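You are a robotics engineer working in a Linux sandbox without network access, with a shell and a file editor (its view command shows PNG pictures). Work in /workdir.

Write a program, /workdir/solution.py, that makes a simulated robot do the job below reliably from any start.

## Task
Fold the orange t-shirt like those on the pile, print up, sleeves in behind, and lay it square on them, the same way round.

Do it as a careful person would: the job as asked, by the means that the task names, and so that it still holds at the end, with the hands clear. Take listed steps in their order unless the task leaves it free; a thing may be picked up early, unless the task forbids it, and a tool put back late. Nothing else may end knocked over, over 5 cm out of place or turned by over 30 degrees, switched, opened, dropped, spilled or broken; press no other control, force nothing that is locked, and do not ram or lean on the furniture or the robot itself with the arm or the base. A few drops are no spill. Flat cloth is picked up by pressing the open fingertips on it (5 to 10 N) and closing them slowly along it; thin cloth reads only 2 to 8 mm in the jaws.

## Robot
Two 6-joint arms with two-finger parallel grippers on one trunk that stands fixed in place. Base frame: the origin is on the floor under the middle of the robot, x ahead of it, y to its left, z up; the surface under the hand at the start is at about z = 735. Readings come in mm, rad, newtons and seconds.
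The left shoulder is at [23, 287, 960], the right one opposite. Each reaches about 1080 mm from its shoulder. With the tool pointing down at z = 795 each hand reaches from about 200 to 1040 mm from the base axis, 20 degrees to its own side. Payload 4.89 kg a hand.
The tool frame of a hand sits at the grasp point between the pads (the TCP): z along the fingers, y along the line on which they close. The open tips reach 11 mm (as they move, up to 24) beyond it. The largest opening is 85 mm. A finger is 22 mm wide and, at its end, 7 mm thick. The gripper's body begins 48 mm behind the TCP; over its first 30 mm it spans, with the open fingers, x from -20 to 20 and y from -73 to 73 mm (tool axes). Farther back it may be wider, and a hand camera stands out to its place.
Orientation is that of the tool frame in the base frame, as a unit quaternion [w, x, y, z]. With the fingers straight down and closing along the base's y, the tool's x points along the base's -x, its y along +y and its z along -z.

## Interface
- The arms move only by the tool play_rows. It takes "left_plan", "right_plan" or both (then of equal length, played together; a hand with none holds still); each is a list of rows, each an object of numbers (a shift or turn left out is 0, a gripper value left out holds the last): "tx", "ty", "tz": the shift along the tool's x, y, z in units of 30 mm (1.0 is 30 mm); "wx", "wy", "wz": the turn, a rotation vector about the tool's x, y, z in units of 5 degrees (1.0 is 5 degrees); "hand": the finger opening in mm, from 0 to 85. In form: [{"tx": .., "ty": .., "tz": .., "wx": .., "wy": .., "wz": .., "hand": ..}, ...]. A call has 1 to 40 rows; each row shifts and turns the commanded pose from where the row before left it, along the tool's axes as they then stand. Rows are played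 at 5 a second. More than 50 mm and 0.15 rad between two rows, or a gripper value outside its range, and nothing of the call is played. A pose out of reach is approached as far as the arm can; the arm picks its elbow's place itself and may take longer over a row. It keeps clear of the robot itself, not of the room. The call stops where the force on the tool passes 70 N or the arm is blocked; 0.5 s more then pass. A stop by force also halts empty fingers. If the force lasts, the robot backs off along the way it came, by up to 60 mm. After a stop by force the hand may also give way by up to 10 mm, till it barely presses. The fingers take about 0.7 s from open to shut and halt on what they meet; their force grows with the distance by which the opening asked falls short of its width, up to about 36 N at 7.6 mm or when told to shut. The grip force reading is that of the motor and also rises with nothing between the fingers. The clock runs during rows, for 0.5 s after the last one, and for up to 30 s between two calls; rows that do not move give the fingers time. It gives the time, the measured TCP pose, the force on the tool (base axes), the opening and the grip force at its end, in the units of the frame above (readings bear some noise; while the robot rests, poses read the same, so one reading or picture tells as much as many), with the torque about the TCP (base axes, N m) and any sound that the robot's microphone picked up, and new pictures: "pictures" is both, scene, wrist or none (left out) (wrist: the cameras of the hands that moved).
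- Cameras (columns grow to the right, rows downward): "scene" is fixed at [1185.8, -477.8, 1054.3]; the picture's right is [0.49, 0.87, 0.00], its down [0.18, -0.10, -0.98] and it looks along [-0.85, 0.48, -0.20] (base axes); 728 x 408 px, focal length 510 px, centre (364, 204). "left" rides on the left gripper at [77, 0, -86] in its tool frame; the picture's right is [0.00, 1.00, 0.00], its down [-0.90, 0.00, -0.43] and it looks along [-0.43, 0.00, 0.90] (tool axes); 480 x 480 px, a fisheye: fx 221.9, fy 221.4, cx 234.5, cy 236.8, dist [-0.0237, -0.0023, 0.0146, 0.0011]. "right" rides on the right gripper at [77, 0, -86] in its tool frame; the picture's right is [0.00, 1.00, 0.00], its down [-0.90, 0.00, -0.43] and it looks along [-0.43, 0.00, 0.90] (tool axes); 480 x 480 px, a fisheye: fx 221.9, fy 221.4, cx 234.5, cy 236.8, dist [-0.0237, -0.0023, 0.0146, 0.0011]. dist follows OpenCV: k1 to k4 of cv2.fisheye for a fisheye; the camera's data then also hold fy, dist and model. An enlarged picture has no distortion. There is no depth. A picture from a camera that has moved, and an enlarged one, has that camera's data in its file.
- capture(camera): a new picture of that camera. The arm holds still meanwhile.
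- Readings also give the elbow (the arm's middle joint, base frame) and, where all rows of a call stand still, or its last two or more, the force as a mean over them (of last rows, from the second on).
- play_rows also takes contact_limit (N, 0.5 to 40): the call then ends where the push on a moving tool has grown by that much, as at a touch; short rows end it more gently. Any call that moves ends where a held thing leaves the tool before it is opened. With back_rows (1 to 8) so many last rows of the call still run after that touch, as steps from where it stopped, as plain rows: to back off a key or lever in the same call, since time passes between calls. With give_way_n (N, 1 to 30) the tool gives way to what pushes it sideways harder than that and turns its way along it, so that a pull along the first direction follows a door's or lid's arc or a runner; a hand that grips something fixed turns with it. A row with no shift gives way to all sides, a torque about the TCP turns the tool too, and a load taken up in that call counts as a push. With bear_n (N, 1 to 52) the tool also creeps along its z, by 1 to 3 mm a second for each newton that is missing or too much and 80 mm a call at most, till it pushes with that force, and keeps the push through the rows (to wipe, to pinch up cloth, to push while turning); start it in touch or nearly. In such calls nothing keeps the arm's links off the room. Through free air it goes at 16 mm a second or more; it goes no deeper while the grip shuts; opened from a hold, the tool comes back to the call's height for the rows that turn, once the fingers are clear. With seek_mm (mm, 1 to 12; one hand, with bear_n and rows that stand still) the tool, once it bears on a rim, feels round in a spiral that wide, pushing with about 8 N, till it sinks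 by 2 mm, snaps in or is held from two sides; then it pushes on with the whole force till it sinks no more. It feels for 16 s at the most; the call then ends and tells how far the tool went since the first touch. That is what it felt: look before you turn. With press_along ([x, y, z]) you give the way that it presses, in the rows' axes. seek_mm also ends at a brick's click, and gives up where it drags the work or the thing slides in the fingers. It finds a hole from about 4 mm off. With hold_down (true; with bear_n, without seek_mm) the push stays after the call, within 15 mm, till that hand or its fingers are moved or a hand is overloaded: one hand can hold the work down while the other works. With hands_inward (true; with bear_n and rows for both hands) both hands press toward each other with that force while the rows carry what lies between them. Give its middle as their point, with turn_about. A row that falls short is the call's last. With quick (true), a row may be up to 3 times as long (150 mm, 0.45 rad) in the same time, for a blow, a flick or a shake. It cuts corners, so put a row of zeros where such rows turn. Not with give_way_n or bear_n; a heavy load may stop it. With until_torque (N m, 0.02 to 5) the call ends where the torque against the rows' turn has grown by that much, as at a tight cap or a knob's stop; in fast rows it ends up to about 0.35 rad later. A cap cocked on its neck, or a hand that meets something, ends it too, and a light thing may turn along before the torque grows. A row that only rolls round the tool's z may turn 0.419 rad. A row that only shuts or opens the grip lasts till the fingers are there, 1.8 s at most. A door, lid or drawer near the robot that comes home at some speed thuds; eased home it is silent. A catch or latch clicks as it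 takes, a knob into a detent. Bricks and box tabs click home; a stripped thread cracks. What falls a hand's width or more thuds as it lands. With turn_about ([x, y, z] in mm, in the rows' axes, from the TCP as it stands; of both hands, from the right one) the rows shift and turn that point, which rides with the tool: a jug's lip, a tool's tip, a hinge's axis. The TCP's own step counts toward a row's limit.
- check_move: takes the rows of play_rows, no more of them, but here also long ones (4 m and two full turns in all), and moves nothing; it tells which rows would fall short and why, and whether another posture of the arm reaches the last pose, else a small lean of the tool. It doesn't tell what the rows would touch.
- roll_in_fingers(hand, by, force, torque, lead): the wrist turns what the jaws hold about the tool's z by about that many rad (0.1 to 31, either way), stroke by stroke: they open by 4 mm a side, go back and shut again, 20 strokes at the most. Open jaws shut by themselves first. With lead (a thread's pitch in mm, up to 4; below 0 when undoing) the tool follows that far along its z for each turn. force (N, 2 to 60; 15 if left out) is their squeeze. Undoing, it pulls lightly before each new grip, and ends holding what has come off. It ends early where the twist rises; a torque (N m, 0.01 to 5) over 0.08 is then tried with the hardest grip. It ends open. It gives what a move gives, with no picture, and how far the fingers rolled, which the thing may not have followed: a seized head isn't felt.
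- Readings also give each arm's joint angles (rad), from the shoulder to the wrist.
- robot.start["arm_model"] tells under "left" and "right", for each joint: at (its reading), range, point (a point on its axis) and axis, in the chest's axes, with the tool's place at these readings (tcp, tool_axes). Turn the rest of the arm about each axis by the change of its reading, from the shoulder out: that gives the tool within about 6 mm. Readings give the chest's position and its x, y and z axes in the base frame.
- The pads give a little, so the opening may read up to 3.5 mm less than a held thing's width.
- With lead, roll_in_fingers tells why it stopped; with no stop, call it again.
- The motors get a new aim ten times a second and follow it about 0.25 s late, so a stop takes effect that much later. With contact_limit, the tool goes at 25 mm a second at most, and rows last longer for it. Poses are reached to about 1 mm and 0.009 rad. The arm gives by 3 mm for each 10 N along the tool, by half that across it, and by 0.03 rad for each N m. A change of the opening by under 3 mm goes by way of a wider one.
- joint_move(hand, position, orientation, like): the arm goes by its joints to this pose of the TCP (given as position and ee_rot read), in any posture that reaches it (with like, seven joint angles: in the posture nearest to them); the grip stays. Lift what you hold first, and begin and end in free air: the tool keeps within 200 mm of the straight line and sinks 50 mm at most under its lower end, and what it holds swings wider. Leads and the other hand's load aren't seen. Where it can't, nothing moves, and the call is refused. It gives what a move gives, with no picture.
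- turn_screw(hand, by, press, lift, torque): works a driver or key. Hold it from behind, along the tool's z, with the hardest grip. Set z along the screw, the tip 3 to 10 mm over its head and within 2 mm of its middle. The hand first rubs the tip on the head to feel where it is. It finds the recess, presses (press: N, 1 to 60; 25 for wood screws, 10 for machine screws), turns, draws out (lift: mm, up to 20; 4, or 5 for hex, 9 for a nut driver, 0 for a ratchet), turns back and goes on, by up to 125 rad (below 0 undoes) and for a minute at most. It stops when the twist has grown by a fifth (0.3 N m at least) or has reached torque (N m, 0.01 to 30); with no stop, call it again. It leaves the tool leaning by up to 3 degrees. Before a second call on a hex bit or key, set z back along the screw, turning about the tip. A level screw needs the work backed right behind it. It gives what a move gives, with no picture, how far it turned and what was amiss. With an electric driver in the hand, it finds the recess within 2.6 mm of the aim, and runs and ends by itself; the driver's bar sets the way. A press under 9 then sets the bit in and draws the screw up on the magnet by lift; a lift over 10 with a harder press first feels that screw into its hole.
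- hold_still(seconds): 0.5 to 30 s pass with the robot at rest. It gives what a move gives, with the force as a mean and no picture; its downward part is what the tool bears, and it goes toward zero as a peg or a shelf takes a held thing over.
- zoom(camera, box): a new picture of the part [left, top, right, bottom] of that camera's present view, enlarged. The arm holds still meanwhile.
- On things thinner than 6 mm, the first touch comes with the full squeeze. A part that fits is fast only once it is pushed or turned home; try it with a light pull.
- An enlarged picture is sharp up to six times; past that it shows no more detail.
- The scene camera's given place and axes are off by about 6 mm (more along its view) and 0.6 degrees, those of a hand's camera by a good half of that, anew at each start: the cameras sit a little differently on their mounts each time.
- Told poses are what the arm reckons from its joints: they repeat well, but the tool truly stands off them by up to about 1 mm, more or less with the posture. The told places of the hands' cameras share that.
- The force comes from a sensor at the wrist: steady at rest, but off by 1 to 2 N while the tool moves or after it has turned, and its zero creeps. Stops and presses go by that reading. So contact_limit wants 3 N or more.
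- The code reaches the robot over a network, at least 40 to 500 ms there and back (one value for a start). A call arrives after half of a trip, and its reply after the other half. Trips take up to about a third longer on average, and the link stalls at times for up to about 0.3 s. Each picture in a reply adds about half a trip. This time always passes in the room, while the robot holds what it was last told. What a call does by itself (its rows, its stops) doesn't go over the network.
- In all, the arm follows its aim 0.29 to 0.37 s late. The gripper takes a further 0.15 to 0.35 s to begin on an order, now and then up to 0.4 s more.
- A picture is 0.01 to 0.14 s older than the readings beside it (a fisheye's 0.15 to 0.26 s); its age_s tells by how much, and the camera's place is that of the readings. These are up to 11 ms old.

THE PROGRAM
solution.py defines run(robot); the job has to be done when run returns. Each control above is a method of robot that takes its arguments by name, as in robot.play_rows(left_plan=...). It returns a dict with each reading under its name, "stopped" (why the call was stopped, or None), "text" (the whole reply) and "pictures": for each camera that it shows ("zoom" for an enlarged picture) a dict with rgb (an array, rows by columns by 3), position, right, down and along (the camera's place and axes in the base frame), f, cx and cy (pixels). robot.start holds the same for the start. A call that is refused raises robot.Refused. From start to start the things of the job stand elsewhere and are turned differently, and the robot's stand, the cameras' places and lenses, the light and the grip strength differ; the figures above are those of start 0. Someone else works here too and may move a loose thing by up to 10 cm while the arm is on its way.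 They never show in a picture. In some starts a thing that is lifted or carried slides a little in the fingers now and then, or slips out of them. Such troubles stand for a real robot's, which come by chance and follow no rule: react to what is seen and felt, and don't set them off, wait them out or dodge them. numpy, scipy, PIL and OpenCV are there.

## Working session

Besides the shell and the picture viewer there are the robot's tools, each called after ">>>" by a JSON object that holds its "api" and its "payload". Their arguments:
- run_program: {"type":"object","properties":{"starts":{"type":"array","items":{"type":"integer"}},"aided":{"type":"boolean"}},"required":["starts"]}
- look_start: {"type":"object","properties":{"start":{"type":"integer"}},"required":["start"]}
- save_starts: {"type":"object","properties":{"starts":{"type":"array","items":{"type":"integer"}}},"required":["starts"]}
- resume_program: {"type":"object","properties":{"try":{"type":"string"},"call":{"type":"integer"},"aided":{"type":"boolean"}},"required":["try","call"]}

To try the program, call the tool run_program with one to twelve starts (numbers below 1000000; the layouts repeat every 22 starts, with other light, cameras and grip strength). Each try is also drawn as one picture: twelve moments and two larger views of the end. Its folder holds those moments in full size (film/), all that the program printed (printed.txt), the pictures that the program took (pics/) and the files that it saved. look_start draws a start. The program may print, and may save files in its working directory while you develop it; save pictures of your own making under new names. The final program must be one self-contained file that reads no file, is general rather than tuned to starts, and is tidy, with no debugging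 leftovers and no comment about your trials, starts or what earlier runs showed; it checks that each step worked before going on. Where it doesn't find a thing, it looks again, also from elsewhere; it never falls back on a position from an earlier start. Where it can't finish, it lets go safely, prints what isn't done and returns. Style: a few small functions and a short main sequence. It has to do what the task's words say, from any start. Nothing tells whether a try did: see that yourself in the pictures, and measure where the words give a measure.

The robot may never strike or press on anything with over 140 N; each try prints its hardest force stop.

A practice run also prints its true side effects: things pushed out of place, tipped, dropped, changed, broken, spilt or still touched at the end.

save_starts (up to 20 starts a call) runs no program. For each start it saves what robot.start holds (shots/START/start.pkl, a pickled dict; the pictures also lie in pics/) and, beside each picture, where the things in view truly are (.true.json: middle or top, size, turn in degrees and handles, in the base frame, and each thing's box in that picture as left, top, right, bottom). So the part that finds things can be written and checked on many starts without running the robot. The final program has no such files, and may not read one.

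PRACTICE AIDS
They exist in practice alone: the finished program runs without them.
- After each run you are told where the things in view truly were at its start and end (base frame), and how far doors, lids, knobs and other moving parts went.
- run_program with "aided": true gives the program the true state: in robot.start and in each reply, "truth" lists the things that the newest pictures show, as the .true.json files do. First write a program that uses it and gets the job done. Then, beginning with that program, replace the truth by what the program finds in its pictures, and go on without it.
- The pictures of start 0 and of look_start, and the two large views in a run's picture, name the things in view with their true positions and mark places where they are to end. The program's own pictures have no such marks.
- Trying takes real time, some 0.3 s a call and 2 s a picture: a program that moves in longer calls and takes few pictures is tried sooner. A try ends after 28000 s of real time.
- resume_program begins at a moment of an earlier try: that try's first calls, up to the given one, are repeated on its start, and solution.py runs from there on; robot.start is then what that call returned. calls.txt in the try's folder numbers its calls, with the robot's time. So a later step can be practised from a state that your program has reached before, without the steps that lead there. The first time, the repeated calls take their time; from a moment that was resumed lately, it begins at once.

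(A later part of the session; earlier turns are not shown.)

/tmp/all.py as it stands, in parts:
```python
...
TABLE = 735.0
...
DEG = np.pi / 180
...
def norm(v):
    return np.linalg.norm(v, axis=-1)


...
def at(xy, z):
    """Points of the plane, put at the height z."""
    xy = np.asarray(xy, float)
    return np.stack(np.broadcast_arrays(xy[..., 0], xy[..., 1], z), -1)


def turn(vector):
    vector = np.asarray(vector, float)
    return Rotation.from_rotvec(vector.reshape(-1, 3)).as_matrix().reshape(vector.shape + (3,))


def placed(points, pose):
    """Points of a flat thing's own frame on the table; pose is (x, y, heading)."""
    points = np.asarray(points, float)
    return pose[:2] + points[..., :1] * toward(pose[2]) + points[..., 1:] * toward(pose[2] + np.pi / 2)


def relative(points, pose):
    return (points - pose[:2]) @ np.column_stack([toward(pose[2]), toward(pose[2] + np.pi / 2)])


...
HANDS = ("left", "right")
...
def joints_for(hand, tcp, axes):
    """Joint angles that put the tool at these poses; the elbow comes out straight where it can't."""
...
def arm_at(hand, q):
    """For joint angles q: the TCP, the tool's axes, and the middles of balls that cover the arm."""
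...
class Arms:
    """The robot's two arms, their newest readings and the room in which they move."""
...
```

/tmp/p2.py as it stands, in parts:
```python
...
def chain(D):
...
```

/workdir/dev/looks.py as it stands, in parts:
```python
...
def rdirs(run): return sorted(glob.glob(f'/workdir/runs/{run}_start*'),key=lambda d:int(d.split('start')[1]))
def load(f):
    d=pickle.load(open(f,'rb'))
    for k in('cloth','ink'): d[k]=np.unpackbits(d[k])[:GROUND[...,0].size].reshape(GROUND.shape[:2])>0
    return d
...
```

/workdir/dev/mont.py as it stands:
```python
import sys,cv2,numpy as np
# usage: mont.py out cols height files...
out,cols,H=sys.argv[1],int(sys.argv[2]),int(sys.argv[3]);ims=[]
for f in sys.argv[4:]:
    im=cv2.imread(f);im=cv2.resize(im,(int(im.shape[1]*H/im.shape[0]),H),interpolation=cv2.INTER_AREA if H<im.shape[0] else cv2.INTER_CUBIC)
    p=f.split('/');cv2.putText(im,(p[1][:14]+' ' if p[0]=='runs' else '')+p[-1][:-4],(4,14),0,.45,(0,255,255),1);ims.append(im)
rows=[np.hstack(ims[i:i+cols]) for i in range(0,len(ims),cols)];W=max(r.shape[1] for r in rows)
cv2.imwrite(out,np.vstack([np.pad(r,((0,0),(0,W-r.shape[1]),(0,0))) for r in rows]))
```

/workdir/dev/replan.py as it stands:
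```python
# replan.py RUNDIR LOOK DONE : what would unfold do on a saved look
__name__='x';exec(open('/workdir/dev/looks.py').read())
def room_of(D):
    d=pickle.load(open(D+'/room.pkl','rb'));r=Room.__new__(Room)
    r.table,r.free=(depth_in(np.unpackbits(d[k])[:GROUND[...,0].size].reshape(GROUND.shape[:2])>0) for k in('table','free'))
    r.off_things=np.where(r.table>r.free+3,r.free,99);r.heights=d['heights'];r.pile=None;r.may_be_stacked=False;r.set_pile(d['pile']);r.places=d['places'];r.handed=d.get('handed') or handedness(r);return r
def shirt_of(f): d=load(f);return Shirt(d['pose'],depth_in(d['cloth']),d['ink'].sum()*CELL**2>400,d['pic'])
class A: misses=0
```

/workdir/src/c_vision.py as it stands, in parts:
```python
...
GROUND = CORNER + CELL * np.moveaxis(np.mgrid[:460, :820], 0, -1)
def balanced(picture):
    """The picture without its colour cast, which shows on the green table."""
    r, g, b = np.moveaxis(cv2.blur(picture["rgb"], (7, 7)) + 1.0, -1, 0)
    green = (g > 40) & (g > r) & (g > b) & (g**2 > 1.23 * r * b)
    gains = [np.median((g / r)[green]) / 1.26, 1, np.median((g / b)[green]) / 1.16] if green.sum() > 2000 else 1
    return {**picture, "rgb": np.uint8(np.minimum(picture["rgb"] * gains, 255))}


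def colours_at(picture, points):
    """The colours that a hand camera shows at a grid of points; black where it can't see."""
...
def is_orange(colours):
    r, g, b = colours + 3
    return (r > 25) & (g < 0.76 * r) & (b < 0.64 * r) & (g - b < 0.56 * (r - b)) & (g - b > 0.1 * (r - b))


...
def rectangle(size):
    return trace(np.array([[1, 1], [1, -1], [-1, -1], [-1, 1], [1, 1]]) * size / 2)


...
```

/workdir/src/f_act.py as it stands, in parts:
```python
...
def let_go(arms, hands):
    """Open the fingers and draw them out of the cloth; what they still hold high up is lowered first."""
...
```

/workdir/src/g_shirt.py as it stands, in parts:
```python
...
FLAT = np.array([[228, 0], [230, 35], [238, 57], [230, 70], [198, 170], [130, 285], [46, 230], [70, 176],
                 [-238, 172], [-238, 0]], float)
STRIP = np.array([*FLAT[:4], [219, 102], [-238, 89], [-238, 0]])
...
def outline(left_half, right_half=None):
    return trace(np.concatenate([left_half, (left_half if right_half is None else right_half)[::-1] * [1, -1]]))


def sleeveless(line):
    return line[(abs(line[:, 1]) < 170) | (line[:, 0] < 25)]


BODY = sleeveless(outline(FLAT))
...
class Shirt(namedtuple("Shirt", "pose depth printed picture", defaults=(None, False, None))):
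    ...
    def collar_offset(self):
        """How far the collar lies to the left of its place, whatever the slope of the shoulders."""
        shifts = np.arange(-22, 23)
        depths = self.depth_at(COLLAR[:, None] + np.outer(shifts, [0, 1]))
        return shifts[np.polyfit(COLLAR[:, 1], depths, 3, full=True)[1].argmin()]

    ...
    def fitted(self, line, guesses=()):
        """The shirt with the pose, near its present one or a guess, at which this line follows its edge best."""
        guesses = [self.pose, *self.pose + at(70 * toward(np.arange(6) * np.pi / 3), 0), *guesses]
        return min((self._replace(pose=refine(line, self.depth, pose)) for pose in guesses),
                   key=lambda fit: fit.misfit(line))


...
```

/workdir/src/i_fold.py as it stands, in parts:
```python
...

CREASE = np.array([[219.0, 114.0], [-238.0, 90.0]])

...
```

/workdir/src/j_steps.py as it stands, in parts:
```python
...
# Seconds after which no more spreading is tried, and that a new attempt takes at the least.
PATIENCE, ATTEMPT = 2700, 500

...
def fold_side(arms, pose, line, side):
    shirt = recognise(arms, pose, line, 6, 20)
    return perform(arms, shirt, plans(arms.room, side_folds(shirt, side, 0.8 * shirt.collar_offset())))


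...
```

View /workdir/v/a.png

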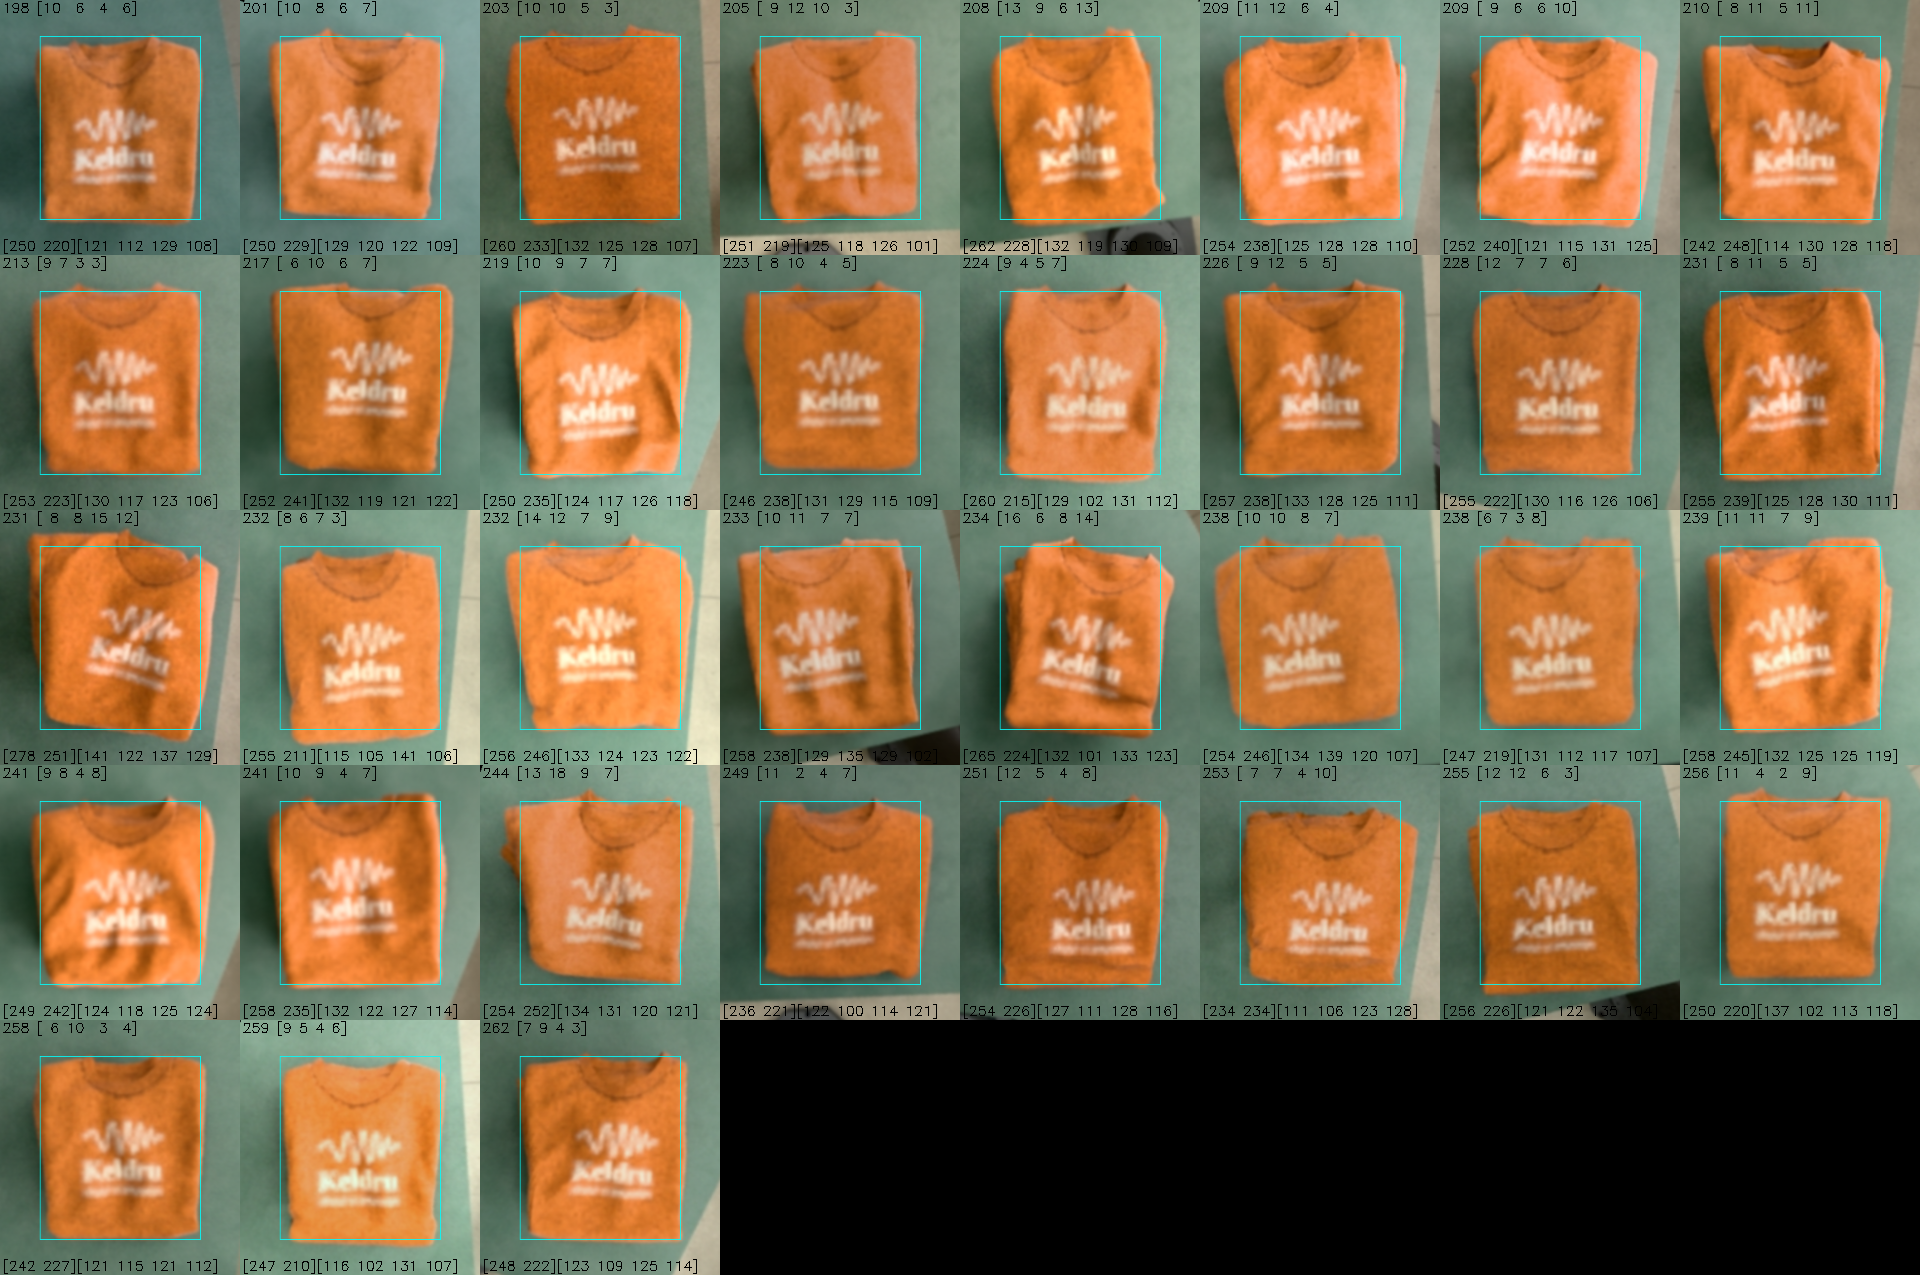

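```bash
cd /workdir && sed -n 30,36p runs/048_start249/calls.txt | cut -c1-250; ls runs/048_start249/pics | head -5
cat > /tmp/t32.py <<'EOF'
exec(open('/workdir/dev/replan.py').read())
class Fake:
    def __init__(s,q,w):
        s.P={h:list(arm_at(h,q[h])[:2]) for h in HANDS};s.w=w;s.t=0;s.start=s.st()
    def st(s):
        d={'time':s.t,'stopped':None,'text':''}
        for h,(p,A) in s.P.items():
            d[h+'_position']=p;d[h+'_ee_rot']=np.roll(Rotation.from_matrix(A).as_quat(),1);d[h+'_joint angles']=np.insert(joints_for(h,p,A),2,0);d[h+'_width']=s.w[h]
        return d
    def play_rows(s,**k):
        lo=1e9
        for h in HANDS:
            for r in k.get(h+'_plan',[]):
                p,A=s.P[h];t=30*np.array([r.get(x,0) for x in('tx','ty','tz')]);w=5*DEG*np.array([r.get(x,0) for x in('wx','wy','wz')])
                assert norm(t)<=50 and norm(w)<=.15
                s.P[h]=[p+A@t,A@turn(w)];s.w[h]=r.get('hand',s.w[h]);lo=min(lo,s.P[h][0][2])
        print('  rows',[len(k.get(h+'_plan',[])) for h in HANDS],[s.P[h][0].round() for h in HANDS],round(lo),s.w);return s.st()
room=room_of('/workdir/runs/048_start261')
dn=np.diag([-1.,1,-1])
for w in ({'left':1.7,'right':0.1},{'left':0.1,'right':1.7},{'left':1.7,'right':1.7},{'left':85,'right':85}):
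    q={'left':joints_for('left',np.array([700,250,1130.]),dn),'right':joints_for('right',np.array([650,-260,1130.]),dn)}
    a=Arms(Fake(q,w));a.room=room;print(w);let_go(a,HANDS)
def perform(arms,shirt,choices,*a): print('   ',len(choices),round(choices[0][0]),f3(choices[0][2]),shirt.collar_offset());return choices[0][2]
D='/workdir/runs/048_start249';a.room=room_of(D)
for n,line,side in ((253,BODY,1),(288,sleeveless(outline(STRIP, FLAT)),-1)):
    s=shirt_of(f'{D}/look{n:04d}.pkl');look_at_shirt=lambda *k:s;fold_side(a,s.pose,line,side)
EOF
timeout 400 python3 /tmp/t32.py
```

```text
30 113.6 s play_rows
31 114.9 s play_rows
32 117.8 s play_rows
33 127.1 s play_rows
34 129.8 s play_rows
35 131.5 s play_rows
36 133.1 s play_rows
000_left.json
000_left.png
000_right.json
000_right.png
000_scene.json
{'left': 1.7, 'right': 0.1}
  rows [12, 12] [array([ 770.,  -65., 1305.]), array([ 435., -561., 1216.])] 1130 {'left': 1.7, 'right': 0.1}
  rows [10, 0] [array([770., -65., 865.]), array([ 435., -561., 1216.])] 865 {'left': 1.7, 'right': 0.1}
  rows [1, 1] [array([770., -65., 865.]), array([ 435., -561., 1216.])] 865 {'left': 38, 'right': 38}
  rows [2, 2] [array([739., -44., 897.]), array([ 435., -561., 1269.])] 881 {'left': 38, 'right': 38}
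{'left': 0.1, 'right': 1.7}
  rows [13, 13] [array([ 435.,  561., 1216.]), array([ 848.,  -75., 1305.])] 1130 {'left': 0.1, 'right': 1.7}
  rows [0, 10] [array([ 435.,  561., 1216.]), array([848., -75., 865.])] 865 {'left': 0.1, 'right': 1.7}
  rows [1, 1] [array([ 435.,  561., 1216.]), array([848., -75., 865.])] 865 {'left': 38, 'right': 38}
  rows [2, 2] [array([ 435.,  561., 1269.]), array([813., -90., 897.])] 881 {'left': 38, 'right': 38}
{'left': 1.7, 'right': 1.7}
  rows [6, 6] [array([690., 148., 865.]), array([ 660., -158.,  865.])] 865 {'left': 1.7, 'right': 1.7}
  rows [1, 1] [array([690., 148., 865.]), array([ 660., -158.,  865.])] 865 {'left': 38, 'right': 38}
  rows [2, 2] [array([690., 148., 918.]), array([ 660., -158.,  918.])] 892 {'left': 38, 'right': 38}
{'left': 85, 'right': 85}
  rows [1, 1] [array([ 700.,  250., 1130.]), array([ 650., -260., 1130.])] 1130 {'left': 38, 'right': 38}
  rows [2, 2] [array([ 700.,  250., 1183.]), array([ 650., -260., 1183.])] 1156 {'left': 38, 'right': 38}
    4 3 [863, 115, -10] 0
    4 3 [859, 125, -8] -18
```

```bash
cd /workdir && cat > /tmp/t33.py <<'EOF'
import sys;sys.argv=sys.argv[:1]
exec(open('/tmp/p2.py').read())
ims=[]
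for D in rdirs('047')+rdirs('048'):
    for c,top in chain(D):
        F=[f for m,f in c if m=='fold_side'];o=[]
        for f,line in ((F[0],BODY),(F[-1],sleeveless(outline(STRIP,FLAT)))):
            s=shirt_of(f).fitted(line);d=load(f)
            o.append((f[-8:-4],int(s.collar_offset()),int(round(relative(np.array(d['truth']['neck'][:2]),s.pose)[1]))))
        print(D[-3:],len(F),o)
EOF
timeout 400 python3 /tmp/t33.py
```

```text
223 2 [('0521', -1, 4), ('0550', -9, -2)]
224 2 [('0494', 0, -3), ('0520', -12, -15)]
226 2 [('0410', 1, -2), ('0439', -10, -14)]
228 2 [('0387', 14, 13), ('0417', 1, -1)]
231 2 [('0219', -5, -4), ('0253', -9, -6)]
231 2 [('0611', -2, 0), ('0641', -2, -1)]
232 2 [('0190', 11, 13), ('0218', -5, -2)]
232 2 [('0579', -1, 3), ('0606', -19, -17)]
233 2 [('0300', -4, -14), ('0324', -21, -29)]
234 2 [('0371', 5, 8), ('0399', -4, -1)]
238 2 [('0257', 13, 18), ('0294', -5, 2)]
238 2 [('0622', 1, 4), ('0652', -4, 1)]
239 2 [('0206', -3, 5), ('0234', -10, -1)]
241 2 [('0287', 6, 9), ('0312', -4, -1)]
241 2 [('0674', 5, 2), ('0702', -5, -11)]
244 2 [('0327', 2, 9), ('0365', 2, 10)]
249 2 [('0253', 0, -4), ('0288', -18, -21)]
251 2 [('0186', 6, 8), ('0217', 17, 16)]
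253 2 [('0214', 3, 3), ('0244', 5, 6)]
255 2 [('0246', -9, -8), ('0274', -14, -14)]
256 2 [('0261', 12, 10), ('0288', 5, 2)]
258 2 [('0175', -3, 3), ('0204', -5, 0)]
259 2 [('0219', -2, -1), ('0247', -3, -3)]
262 2 [('0245', 9, 18), ('0281', 13, 22)]
```

```bash
cd /workdir && sed -i 's/\[\[219.0, 114.0\]/[[219.0, 111.0]/' src/i_fold.py && sed -i 's/^PATIENCE, ATTEMPT = 2700, 500/PATIENCE, ATTEMPT = 2200, 450/' src/j_steps.py && cat src/*.py > solution.py && python3 - <<'EOF'
import ast,builtins,symtable
src=open('/workdir/solution.py').read()
ns={};exec(src,ns)
def walk(t):
    for s in t.get_symbols():
        if s.is_global() and s.get_name() not in ns and not hasattr(builtins,s.get_name()): print('undefined',t.get_name(),s.get_name())
    for c in t.get_children(): walk(c)
walk(symtable.symtable(src,'s','exec'))
import re
print('unused',[n for n in ns if not n.startswith('__') and len(re.findall(r'\b'+n+r'\b',src))<2])
print('truth' in src,'open(' in src)
EOF
rm -rf /tmp/src049; cp -r src /tmp/src049; grep -n "CREASE =\|^PATIENCE" solution.py
```

```text
undefined top y
undefined top drag
unused ['run']
False False
1118:CREASE = np.array([[219.0, 111.0], [-238.0, 90.0]])
1189:PATIENCE, ATTEMPT = 2200, 450
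```

>>> {"api": "run_program", "payload": {"starts": [264,265,266,267,268,269,270,271,272,273,274,275]}}

```text
start 264: the program ran to its end; ended at 434 s after 164 calls; force stops 0; side effects: none; picture: runs/049_start264/film.png
truly, at the start (base frame, mm): orange t-shirt middle [796.0, -135.0, 765.0], its own corners (two of the hem, then the upper outer ends) [[747.0, -72.0, 737.0], [770.0, -151.0, 740.0], [735.0, -196.0, 736.0], [806.0, -31.0, 736.0]], the middle of its top edge [860.0, -215.0, 744.0], 17% lying open; folded orange t-shirt middle [584.0, -417.0, 766.0], turned -143.0 degrees; folded orange t-shirt middle [587.0, -427.0, 745.0], turned -145.0 degrees
truly, at the end (base frame, mm): orange t-shirt middle [580.0, -418.0, 794.0], its own corners (two of the hem, then the upper outer ends) [[693.0, -434.0, 791.0], [573.0, -540.0, 797.0], [541.0, -481.0, 785.0], [660.0, -415.0, 804.0]], the middle of its top edge [634.0, -510.0, 778.0], 26% lying open; folded orange t-shirt middle [584.0, -417.0, 766.0], turned -143.0 degrees; folded orange t-shirt middle [587.0, -427.0, 745.0], turned -145.0 degrees
Looking again: the fingers did not catch the cloth
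The shirt lies folded on the pile.

start 265: the program ran to its end; ended at 95 s after 68 calls; force stops 0; side effects: none; picture: runs/049_start265/film.png
truly, at the start (base frame, mm): orange t-shirt middle [661.0, -32.0, 765.0], its own corners (two of the hem, then the upper outer ends) [[583.0, -13.0, 737.0], [651.0, -61.0, 740.0], [652.0, -117.0, 736.0], [603.0, 56.0, 736.0]], the middle of its top edge [761.0, -53.0, 744.0], 18% lying open; folded orange t-shirt middle [654.0, -336.0, 766.0], turned -76.0 degrees; folded orange t-shirt middle [664.0, -323.0, 745.0], turned -79.0 degrees; aluminium knob middle [540.0, 420.0, 743.0], turned -90.0 degrees
truly, at the end (base frame, mm): orange t-shirt middle [661.0, -32.0, 765.0], its own corners (two of the hem, then the upper outer ends) [[583.0, -13.0, 737.0], [651.0, -61.0, 740.0], [652.0, -117.0, 736.0], [603.0, 56.0, 736.0]], the middle of its top edge [761.0, -53.0, 744.0], 18% lying open
Looking again: the pile is not to be made out
Looking again: the pile is not to be made out
Looking again: the pile is not to be made out
Looking again: no shirts are in sight
Not done: the shirt is not folded neatly on the pile; no shirts are in sight

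start 266: the program ran to its end; ended at 753 s after 270 calls; force stops 0; side effects: none; picture: runs/049_start266/film.png
truly, at the start (base frame, mm): orange t-shirt middle [781.0, 8.0, 765.0], its own corners (two of the hem, then the upper outer ends) [[740.0, 77.0, 737.0], [752.0, -5.0, 740.0], [712.0, -45.0, 736.0], [804.0, 110.0, 736.0]], the middle of its top edge [834.0, -79.0, 744.0], 18% lying open; folded orange t-shirt middle [593.0, -234.0, 766.0], turned -120.0 degrees; folded orange t-shirt middle [609.0, -232.0, 745.0], turned -122.0 degrees
truly, at the end (base frame, mm): orange t-shirt middle [586.0, -239.0, 791.0], its own corners (two of the hem, then the upper outer ends) [[723.0, -205.0, 783.0], [649.0, -331.0, 789.0], [590.0, -293.0, 786.0], [658.0, -217.0, 788.0]], the middle of its top edge [684.0, -296.0, 780.0], 29% lying open; folded orange t-shirt middle [590.0, -238.0, 766.0], turned -121.0 degrees; folded orange t-shirt middle [607.0, -235.0, 745.0], turned -124.0 degrees
The shirt lies folded on the pile.

start 267: the program ran to its end; ended at 1177 s after 458 calls; force stops 0; side effects: none; picture: runs/049_start267/film.png
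truly, at the start (base frame, mm): orange t-shirt middle [797.0, -26.0, 765.0], its own corners (two of the hem, then the upper outer ends) [[764.0, 47.0, 737.0], [768.0, -36.0, 740.0], [723.0, -71.0, 736.0], [831.0, 73.0, 736.0]], the middle of its top edge [841.0, -119.0, 744.0], 18% lying open; folded orange t-shirt middle [645.0, -224.0, 766.0], turned -136.0 degrees; folded orange t-shirt middle [653.0, -229.0, 745.0], turned -139.0 degrees
truly, at the end (base frame, mm): orange t-shirt middle [650.0, -224.0, 790.0], its own corners (two of the hem, then the upper outer ends) [[787.0, -252.0, 783.0], [692.0, -334.0, 790.0], [602.0, -268.0, 794.0], [733.0, -202.0, 795.0]], the middle of its top edge [723.0, -320.0, 780.0], 28% lying open; folded orange t-shirt middle [645.0, -224.0, 766.0], turned -137.0 degrees; folded orange t-shirt middle [653.0, -229.0, 745.0], turned -139.0 degrees
Starting over: the shirt is not smooth
Looking again: the fingers did not catch the cloth
The shirt lies folded on the pile.

start 268: the program ran to its end; ended at 358 s after 129 calls; force stops 0; side effects: none; picture: runs/049_start268/film.png
truly, at the start (base frame, mm): orange t-shirt middle [498.0, 18.0, 765.0], its own corners (two of the hem, then the upper outer ends) [[420.0, 36.0, 737.0], [488.0, -11.0, 740.0], [490.0, -68.0, 736.0], [439.0, 105.0, 736.0]], the middle of its top edge [598.0, -2.0, 744.0], 18% lying open; folded orange t-shirt middle [479.0, -273.0, 766.0], turned -79.0 degrees; folded orange t-shirt middle [490.0, -261.0, 745.0], turned -82.0 degrees; copper dome tweeter middle [415.0, 450.0, 744.0], turned -90.0 degrees; walnut front plate middle [545.0, 470.0, 745.0], turned -88.0 degrees; aluminium knob middle [340.0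, 420.0, 743.0], turned -90.0 degrees; felt damper middle [415.0, 510.0, 755.0], turned -90.0 degrees
truly, at the end (base frame, mm): orange t-shirt middle [474.0, -272.0, 789.0], its own corners (two of the hem, then the upper outer ends) [[575.0, -227.0, 784.0], [587.0, -293.0, 782.0], [543.0, -264.0, 781.0], [491.0, -199.0, 786.0]], the middle of its top edge [595.0, -261.0, 778.0], 27% lying open; folded orange t-shirt middle [479.0, -273.0, 766.0], turned -79.0 degrees; folded orange t-shirt middle [490.0, -261.0, 745.0], turned -82.0 degrees
The shirt lies folded on the pile.

start 269: the program ran to its end; ended at 353 s after 138 calls; force stops 0; side effects: none; picture: runs/049_start269/film.png
truly, at the start (base frame, mm): orange t-shirt middle [722.0, 80.0, 765.0], its own corners (two of the hem, then the upper outer ends) [[713.0, 160.0, 737.0], [691.0, 80.0, 740.0], [638.0, 61.0, 736.0], [786.0, 164.0, 736.0]], the middle of its top edge [734.0, -21.0, 744.0], 18% lying open; folded orange t-shirt middle [521.0, -242.0, 766.0], turned -136.0 degrees; folded orange t-shirt middle [529.0, -246.0, 745.0], turned -138.0 degrees
truly, at the end (base frame, mm): orange t-shirt middle [522.0, -245.0, 791.0], its own corners (two of the hem, then the upper outer ends) [[639.0, -290.0, 781.0], [528.0, -370.0, 787.0], [503.0, -306.0, 792.0], [584.0, -233.0, 793.0]], the middle of its top edge [602.0, -332.0, 774.0], 27% lying open; folded orange t-shirt middle [521.0, -242.0, 766.0], turned -136.0 degrees; folded orange t-shirt middle [529.0, -246.0, 745.0], turned -138.0 degrees
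The shirt lies folded on the pile.

start 270: the program ran to its end; ended at 407 s after 132 calls; force stops 0; side effects: none; picture: runs/049_start270/film.png
truly, at the start (base frame, mm): orange t-shirt middle [790.0, 231.0, 765.0], its own corners (two of the hem, then the upper outer ends) [[725.0, 278.0, 737.0], [769.0, 208.0, 740.0], [748.0, 156.0, 736.0], [771.0, 334.0, 736.0]], the middle of its top edge [873.0, 172.0, 744.0], 18% lying open; folded orange t-shirt middle [518.0, -22.0, 766.0], turned -136.0 degrees; folded orange t-shirt middle [526.0, -27.0, 745.0], turned -139.0 degrees
truly, at the end (base frame, mm): orange t-shirt middle [521.0, -26.0, 789.0], its own corners (two of the hem, then the upper outer ends) [[650.0, -47.0, 788.0], [548.0, -141.0, 781.0], [508.0, -91.0, 786.0], [572.0, -8.0, 792.0]], the middle of its top edge [596.0, -124.0, 768.0], 28% lying open; folded orange t-shirt middle [518.0, -22.0, 766.0], turned -136.0 degrees; folded orange t-shirt middle [526.0, -27.0, 745.0], turned -139.0 degrees
The shirt lies folded on the pile.

start 271: the program ran to its end; ended at 676 s after 215 calls; force stops 0; side effects: none; picture: runs/049_start271/film.png
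truly, at the start (base frame, mm): orange t-shirt middle [770.0, 67.0, 765.0], its own corners (two of the hem, then the upper outer ends) [[690.0, 76.0, 737.0], [762.0, 37.0, 740.0], [770.0, -20.0, 736.0], [702.0, 147.0, 736.0]], the middle of its top edge [871.0, 56.0, 744.0], 18% lying open; folded orange t-shirt middle [721.0, -161.0, 766.0], turned -90.0 degrees; folded orange t-shirt middle [730.0, -158.0, 745.0], turned -93.0 degrees; aluminium knob middle [640.0, 520.0, 743.0], turned -90.0 degrees; copper dome tweeter middle [715.0, 550.0, 744.0], turned -90.0 degrees; felt damper middle [715.0, 610.0, 755.0], turned -90.0 degrees
truly, at the end (base frame, mm): orange t-shirt middle [717.0, -169.0, 790.0], its own corners (two of the hem, then the upper outer ends) [[829.0, -137.0, 785.0], [822.0, -234.0, 783.0], [749.0, -128.0, 798.0], [736.0, -212.0, 785.0]], the middle of its top edge [844.0, -170.0, 777.0], 27% lying open; folded orange t-shirt middle [721.0, -161.0, 766.0], turned -90.0 degrees; folded orange t-shirt middle [730.0, -158.0, 745.0], turned -93.0 degrees
The shirt lies folded on the pile.

start 272: the program ran to its end; ended at 1022 s after 368 calls; force stops 0; side effects: none; picture: runs/049_start272/film.png
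truly, at the start (base frame, mm): orange t-shirt middle [489.0, 542.0, 765.0], its own corners (two of the hem, then the upper outer ends) [[417.0, 577.0, 737.0], [473.0, 516.0, 740.0], [461.0, 460.0, 736.0], [452.0, 640.0, 736.0]], the middle of its top edge [582.0, 499.0, 744.0], 18% lying open; folded orange t-shirt middle [470.0, 191.0, 766.0], turned -72.0 degrees; folded orange t-shirt middle [479.0, 205.0, 745.0], turned -75.0 degrees
truly, at the end (base frame, mm): orange t-shirt middle [460.0, 194.0, 789.0], its own corners (two of the hem, then the upper outer ends) [[544.0, 266.0, 788.0], [587.0, 165.0, 784.0], [496.0, 192.0, 790.0], [500.0, 257.0, 785.0]], the middle of its top edge [585.0, 224.0, 777.0], 28% lying open; folded orange t-shirt middle [470.0, 191.0, 766.0], turned -72.0 degrees; folded orange t-shirt middle [479.0, 205.0, 745.0], turned -75.0 degrees
Starting over: the shirt doesn't match the pile's edges
The shirt lies folded on the pile.

start 273: the program ran to its end; ended at 410 s after 146 calls; force stops 0; side effects: none; picture: runs/049_start273/film.png
truly, at the start (base frame, mm): orange t-shirt middle [696.0, -87.0, 765.0], its own corners (two of the hem, then the upper outer ends) [[616.0, -96.0, 737.0], [696.0, -117.0, 740.0], [716.0, -171.0, 736.0], [612.0, -24.0, 736.0]], the middle of its top edge [797.0, -73.0, 744.0], 18% lying open; folded orange t-shirt middle [664.0, -391.0, 766.0], turned -80.0 degrees; folded orange t-shirt middle [675.0, -379.0, 745.0], turned -83.0 degrees; aluminium knob middle [540.0, 320.0, 743.0], turned -90.0 degrees; copper dome tweeter middle [615.0, 350.0, 744.0], turned -90.0 degrees; felt damper middle [615.0, 410.0, 755.0], turned -90.0 degrees; walnut front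 plate middle [745.0, 370.0, 745.0], turned -88.0 degrees
truly, at the end (base frame, mm): orange t-shirt middle [671.0, -398.0, 789.0], its own corners (two of the hem, then the upper outer ends) [[768.0, -333.0, 783.0], [799.0, -448.0, 779.0], [696.0, -409.0, 781.0], [678.0, -321.0, 788.0]], the middle of its top edge [788.0, -375.0, 773.0], 28% lying open; folded orange t-shirt middle [664.0, -391.0, 766.0], turned -80.0 degrees; folded orange t-shirt middle [675.0, -379.0, 745.0], turned -83.0 degrees
The shirt lies folded on the pile.

start 274: the program ran to its end; ended at 1216 s after 456 calls; force stops 0; side effects: none; picture: runs/049_start274/film.png
truly, at the start (base frame, mm): orange t-shirt middle [617.0, 392.0, 765.0], its own corners (two of the hem, then the upper outer ends) [[546.0, 432.0, 737.0], [598.0, 367.0, 740.0], [584.0, 313.0, 736.0], [585.0, 492.0, 736.0]], the middle of its top edge [706.0, 344.0, 744.0], 18% lying open; folded orange t-shirt middle [517.0, 187.0, 766.0], turned -96.0 degrees; folded orange t-shirt middle [527.0, 185.0, 745.0], turned -98.0 degrees
truly, at the end (base frame, mm): orange t-shirt middle [509.0, 200.0, 790.0], its own corners (two of the hem, then the upper outer ends) [[627.0, 223.0, 789.0], [614.0, 115.0, 785.0], [513.0, 197.0, 790.0], [547.0, 262.0, 786.0]], the middle of its top edge [624.0, 176.0, 779.0], 28% lying open; folded orange t-shirt middle [517.0, 187.0, 766.0], turned -96.0 degrees; folded orange t-shirt middle [527.0, 185.0, 745.0], turned -98.0 degrees
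Starting over: the shirt is not smooth
The shirt lies folded on the pile.

start 275: the program ran to its end; ended at 348 s after 134 calls; force stops 0; side effects: none; picture: runs/049_start275/film.png
truly, at the start (base frame, mm): orange t-shirt middle [746.0, -104.0, 765.0], its own corners (two of the hem, then the upper outer ends) [[683.0, -54.0, 737.0], [724.0, -126.0, 740.0], [701.0, -177.0, 736.0], [731.0, 0.0, 736.0]], the middle of its top edge [827.0, -166.0, 744.0], 18% lying open; folded orange t-shirt middle [542.0, -402.0, 766.0], turned -125.0 degrees; folded orange t-shirt middle [559.0, -402.0, 745.0], turned -128.0 degrees
truly, at the end (base frame, mm): orange t-shirt middle [535.0, -404.0, 790.0], its own corners (two of the hem, then the upper outer ends) [[674.0, -415.0, 784.0], [598.0, -509.0, 786.0], [517.0, -483.0, 786.0], [614.0, -380.0, 790.0]], the middle of its top edge [623.0, -478.0, 783.0], 28% lying open; folded orange t-shirt middle [542.0, -402.0, 766.0], turned -125.0 degrees; folded orange t-shirt middle [559.0, -402.0, 745.0], turned -128.0 degrees
The shirt lies folded on the pile.
```

```bash
cd /workdir && cp solution.py /tmp/sol049.py; ls runs/049_start265/pics | grep png | tr '\n' ' '; ls runs/049_start264 runs/049_start264/film; ls runs/049_start264/pics | tail -4; cat $(ls runs/049_start264/pics/*.json | tail -1); python3 dev/mont.py v/a.png 6 300 $(ls runs/049_start265/pics/*.png | grep -v scene | head -18)
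```

```text
000_left.png 000_right.png 000_scene.png 002_left.png 003_right.png 006_left.png 007_right.png 009_left.png 010_right.png 013_left.png 014_right.png 017_right.png 019_right.png 021_right.png 024_left.png 025_right.png 027_left.png 028_right.png 031_left.png 032_right.png 034_left.png 035_right.png 038_right.png 040_right.png 042_right.png 045_left.png 046_right.png 048_left.png 049_right.png 052_left.png 053_right.png 055_left.png 056_right.png 059_right.png 061_right.png 063_right.png 066_left.png 067_right.png 069_left.png 070_right.png 073_left.png 074_right.png 076_left.png 077_right.png runs/049_start264:
calls.txt
film
film.png
pics
printed.txt
solution.py

runs/049_start264/film:
00_0s.png
01_22s.png
02_70s.png
03_92s.png
04_115s.png
05_138s.png
06_171s.png
07_211s.png
08_261s.png
09_309s.png
10_376s.png
11_434s.png
184_right.json
184_right.png
196_right.json
196_right.png
{"position": [582.7, -416.8, 1135.8], "right": [-0.0019, 1.0, -0.0002], "down": [0.9034, 0.0019, 0.4288], "along": [0.4287, 0.0007, -0.9034], "f": 221.9, "cx": 234.5, "cy": 236.8, "fy": 221.4, "dist": [-0.0237, -0.0023, 0.0146, 0.0011], "model": "fisheye", "age_s": 0.229}
```

View /workdir/v/a.png

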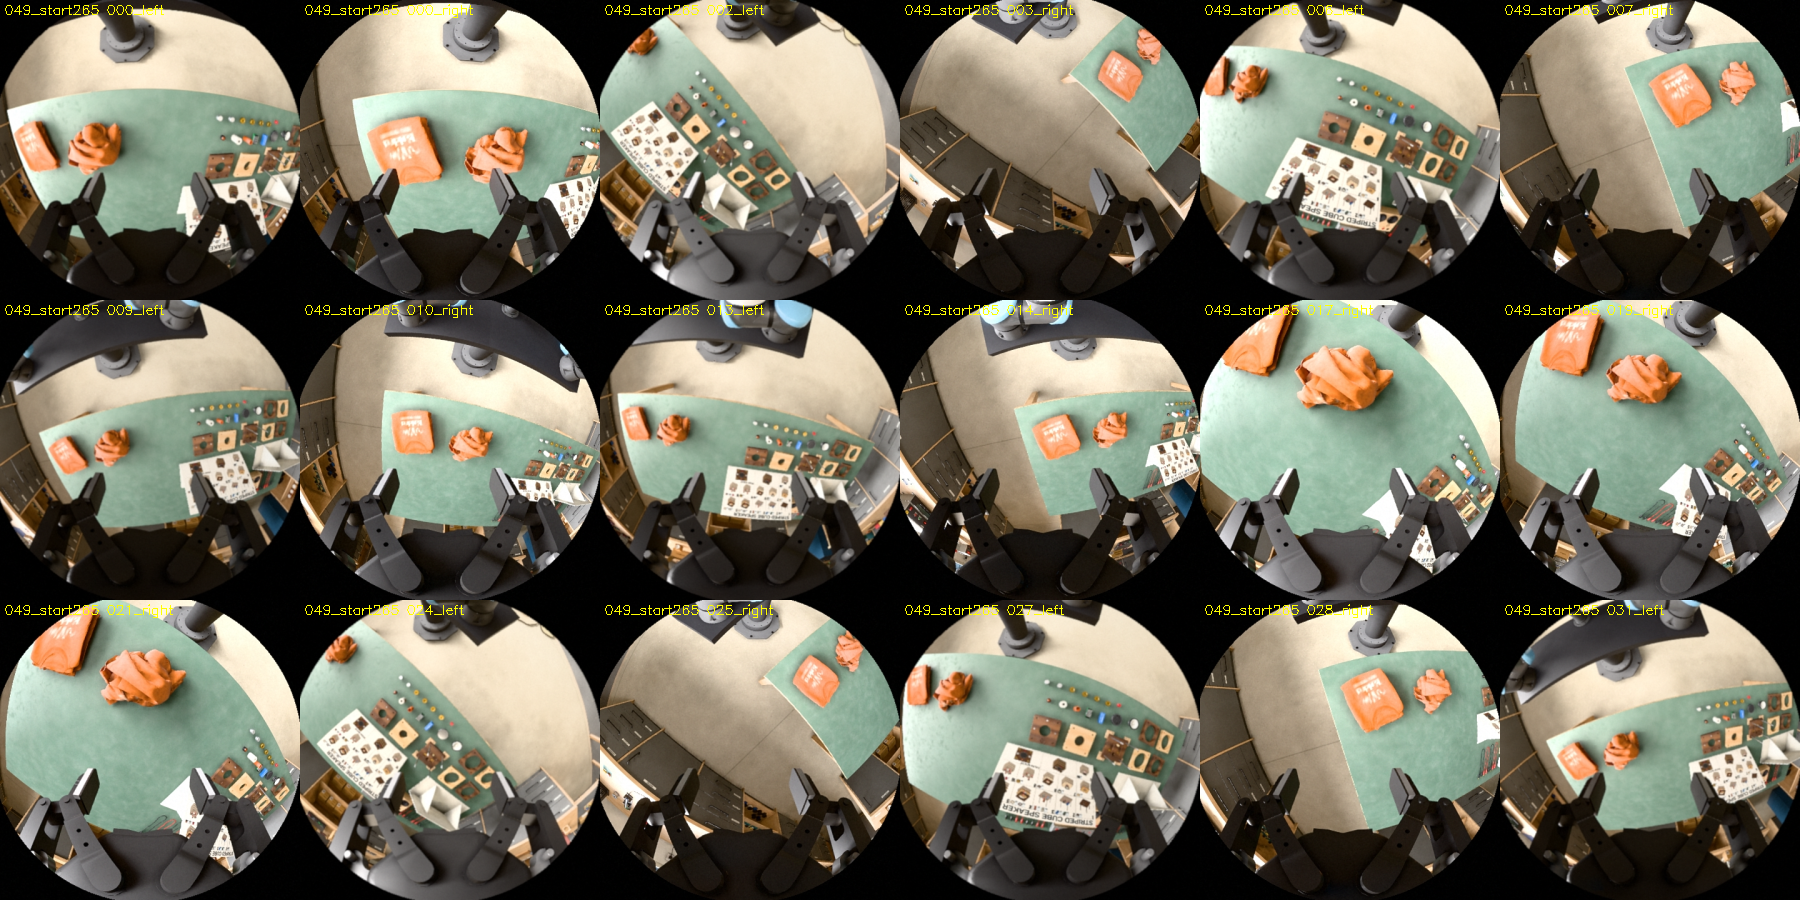

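```bash
cd /workdir && cat > dev/clean.py <<'EOF'
import glob,json,sys,time,pickle,os
exec(''.join(open(f).read() for f in sorted(glob.glob('/workdir/src/*.py'))))
def raw(f):
    d=json.load(open(f[:-4]+'.json'));d={k:np.array(v) if k in('position','right','down','along') else v for k,v in d.items()}
    d['rgb']=cv2.imread(f)[...,::-1].copy();return d
def pics(D): return sorted([f for f in glob.glob(D+'/pics/*.png') if 'scene' not in f],key=lambda f:int(os.path.basename(f).split('_')[0]))[2:]
def pic(f): return balanced(raw(f))
def grid(ims,c,name='a'):
    ims=list(ims)+[0*ims[0]]*(-len(ims)%c);cv2.imwrite(f'/workdir/v/{name}.png',np.vstack([np.hstack(ims[i:i+c]) for i in range(0,len(ims),c)]))
def topview(p,pose,z,half=160,k=1.):
    G=np.moveaxis(np.mgrid[half:-half:-k,half:-half:-k],0,-1)
    return np.uint8(np.moveaxis(colours_at(p,at(placed(G,pose),TABLE+z)),0,-1))[...,::-1].copy()
EOF
cat > /tmp/t34.py <<'EOF'
exec(open('/workdir/dev/clean.py').read())
for f in pics('/workdir/runs/049_start265')[:11]:
    for p in (raw(f),pic(f)):
        c=colours_at(p,at(GROUND,TABLE+38))[:,norm(GROUND-[654,-336])<90];c=c[:,c.any(0)]
        if c.size:
            r,g,b=c+3;print(f[-13:],np.median(c,1),'g/r',np.percentile(g/r,[20,50,70]).round(2),'b/r',np.percentile(b/r,[20,50,70]).round(2),'hue',np.percentile((g-b)/(r-b+.1),[20,50,70]).round(2),is_orange(c).mean().round(2))
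T={264:(584,-417,-143),266:(590,-238,-121),267:(645,-224,-137),268:(479,-273,-79),269:(521,-242,-136),270:(518,-22,-136),271:(721,-161,-90),272:(470,191,-72),273:(664,-391,-80),274:(517,187,-96),275:(542,-402,-125)}
ims=[]
for st,(x,y,a) in T.items():
    pose=np.array([x,y,(a+90)*DEG]);im=topview(pic(pics(f'/workdir/runs/049_start{st}')[-1]),pose,52,170,.8)
    cv2.rectangle(im,tuple(int(v/.8) for v in(170-107.5,170-122)),tuple(int(v/.8) for v in(170+107.5,170+122)),(255,255,0));cv2.putText(im,str(st),(3,15),0,.6,(0,0,0));ims.append(im)
ims.append(topview(pic(pics(f'/workdir/runs/049_start275')[8]),pose,34,170,.8));cv2.rectangle(ims[-1],tuple(int(v/.8) for v in(170-107.5,170-122)),tuple(int(v/.8) for v in(170+107.5,170+122)),(255,255,0))
grid(ims,4)
EOF
python3 /tmp/t34.py
```

```text
003_right.png [248. 162. 122.] g/r [0.6  0.65 0.7 ] b/r [0.4  0.49 0.56] hue [0.31 0.33 0.34] 0.8
003_right.png [238. 162. 119.] g/r [0.63 0.68 0.73] b/r [0.41 0.5  0.57] hue [0.36 0.37 0.39] 0.75
007_right.png [254. 171. 123.] g/r [0.61 0.68 0.73] b/r [0.38 0.49 0.58] hue [0.36 0.38 0.39] 0.75
007_right.png [244. 171. 120.] g/r [0.64 0.7  0.76] b/r [0.38 0.5  0.59] hue [0.41 0.42 0.43] 0.7
/009_left.png [254. 180. 145.] g/r [0.65 0.71 0.77] b/r [0.48 0.58 0.66] hue [0.32 0.34 0.35] 0.65
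/009_left.png [238. 180. 144.] g/r [0.69 0.76 0.83] b/r [0.51 0.61 0.69] hue [0.38 0.39 0.43] 0.49
010_right.png [254. 183. 139.] g/r [0.67 0.72 0.79] b/r [0.44 0.55 0.64] hue [0.39 0.4  0.42] 0.64
010_right.png [242. 183. 135.] g/r [0.7  0.76 0.83] b/r [0.45 0.57 0.66] hue [0.45 0.46 0.51] 0.49
/013_left.png [254. 183. 144.] g/r [0.66 0.73 0.79] b/r [0.48 0.57 0.66] hue [0.35 0.37 0.39] 0.62
/013_left.png [236. 183. 142.] g/r [0.71 0.78 0.85] b/r [0.5  0.61 0.7 ] hue [0.42 0.44 0.5 ] 0.42
014_right.png [254. 179. 135.] g/r [0.64 0.71 0.76] b/r [0.42 0.54 0.62] hue [0.37 0.38 0.39] 0.69
014_right.png [242. 179. 132.] g/r [0.67 0.74 0.8 ] b/r [0.43 0.55 0.63] hue [0.42 0.43 0.46] 0.59
017_right.png [254. 183. 131.] g/r [0.68 0.72 0.75] b/r [0.45 0.52 0.57] hue [0.41 0.42 0.42] 0.77
017_right.png [243. 183. 127.] g/r [0.71 0.76 0.78] b/r [0.46 0.53 0.58] hue [0.47 0.48 0.49] 0.53
019_right.png [254. 173. 131.] g/r [0.63 0.68 0.73] b/r [0.41 0.52 0.6 ] hue [0.34 0.36 0.37] 0.74
019_right.png [243. 173. 127.] g/r [0.66 0.72 0.77] b/r [0.42 0.53 0.61] hue [0.39 0.41 0.42] 0.69
021_right.png [254. 171. 125.] g/r [0.63 0.68 0.71] b/r [0.41 0.5  0.55] hue [0.35 0.36 0.37] 0.86
021_right.png [243. 171. 122.] g/r [0.66 0.71 0.74] b/r [0.42 0.51 0.56] hue [0.4  0.41 0.41] 0.78
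```

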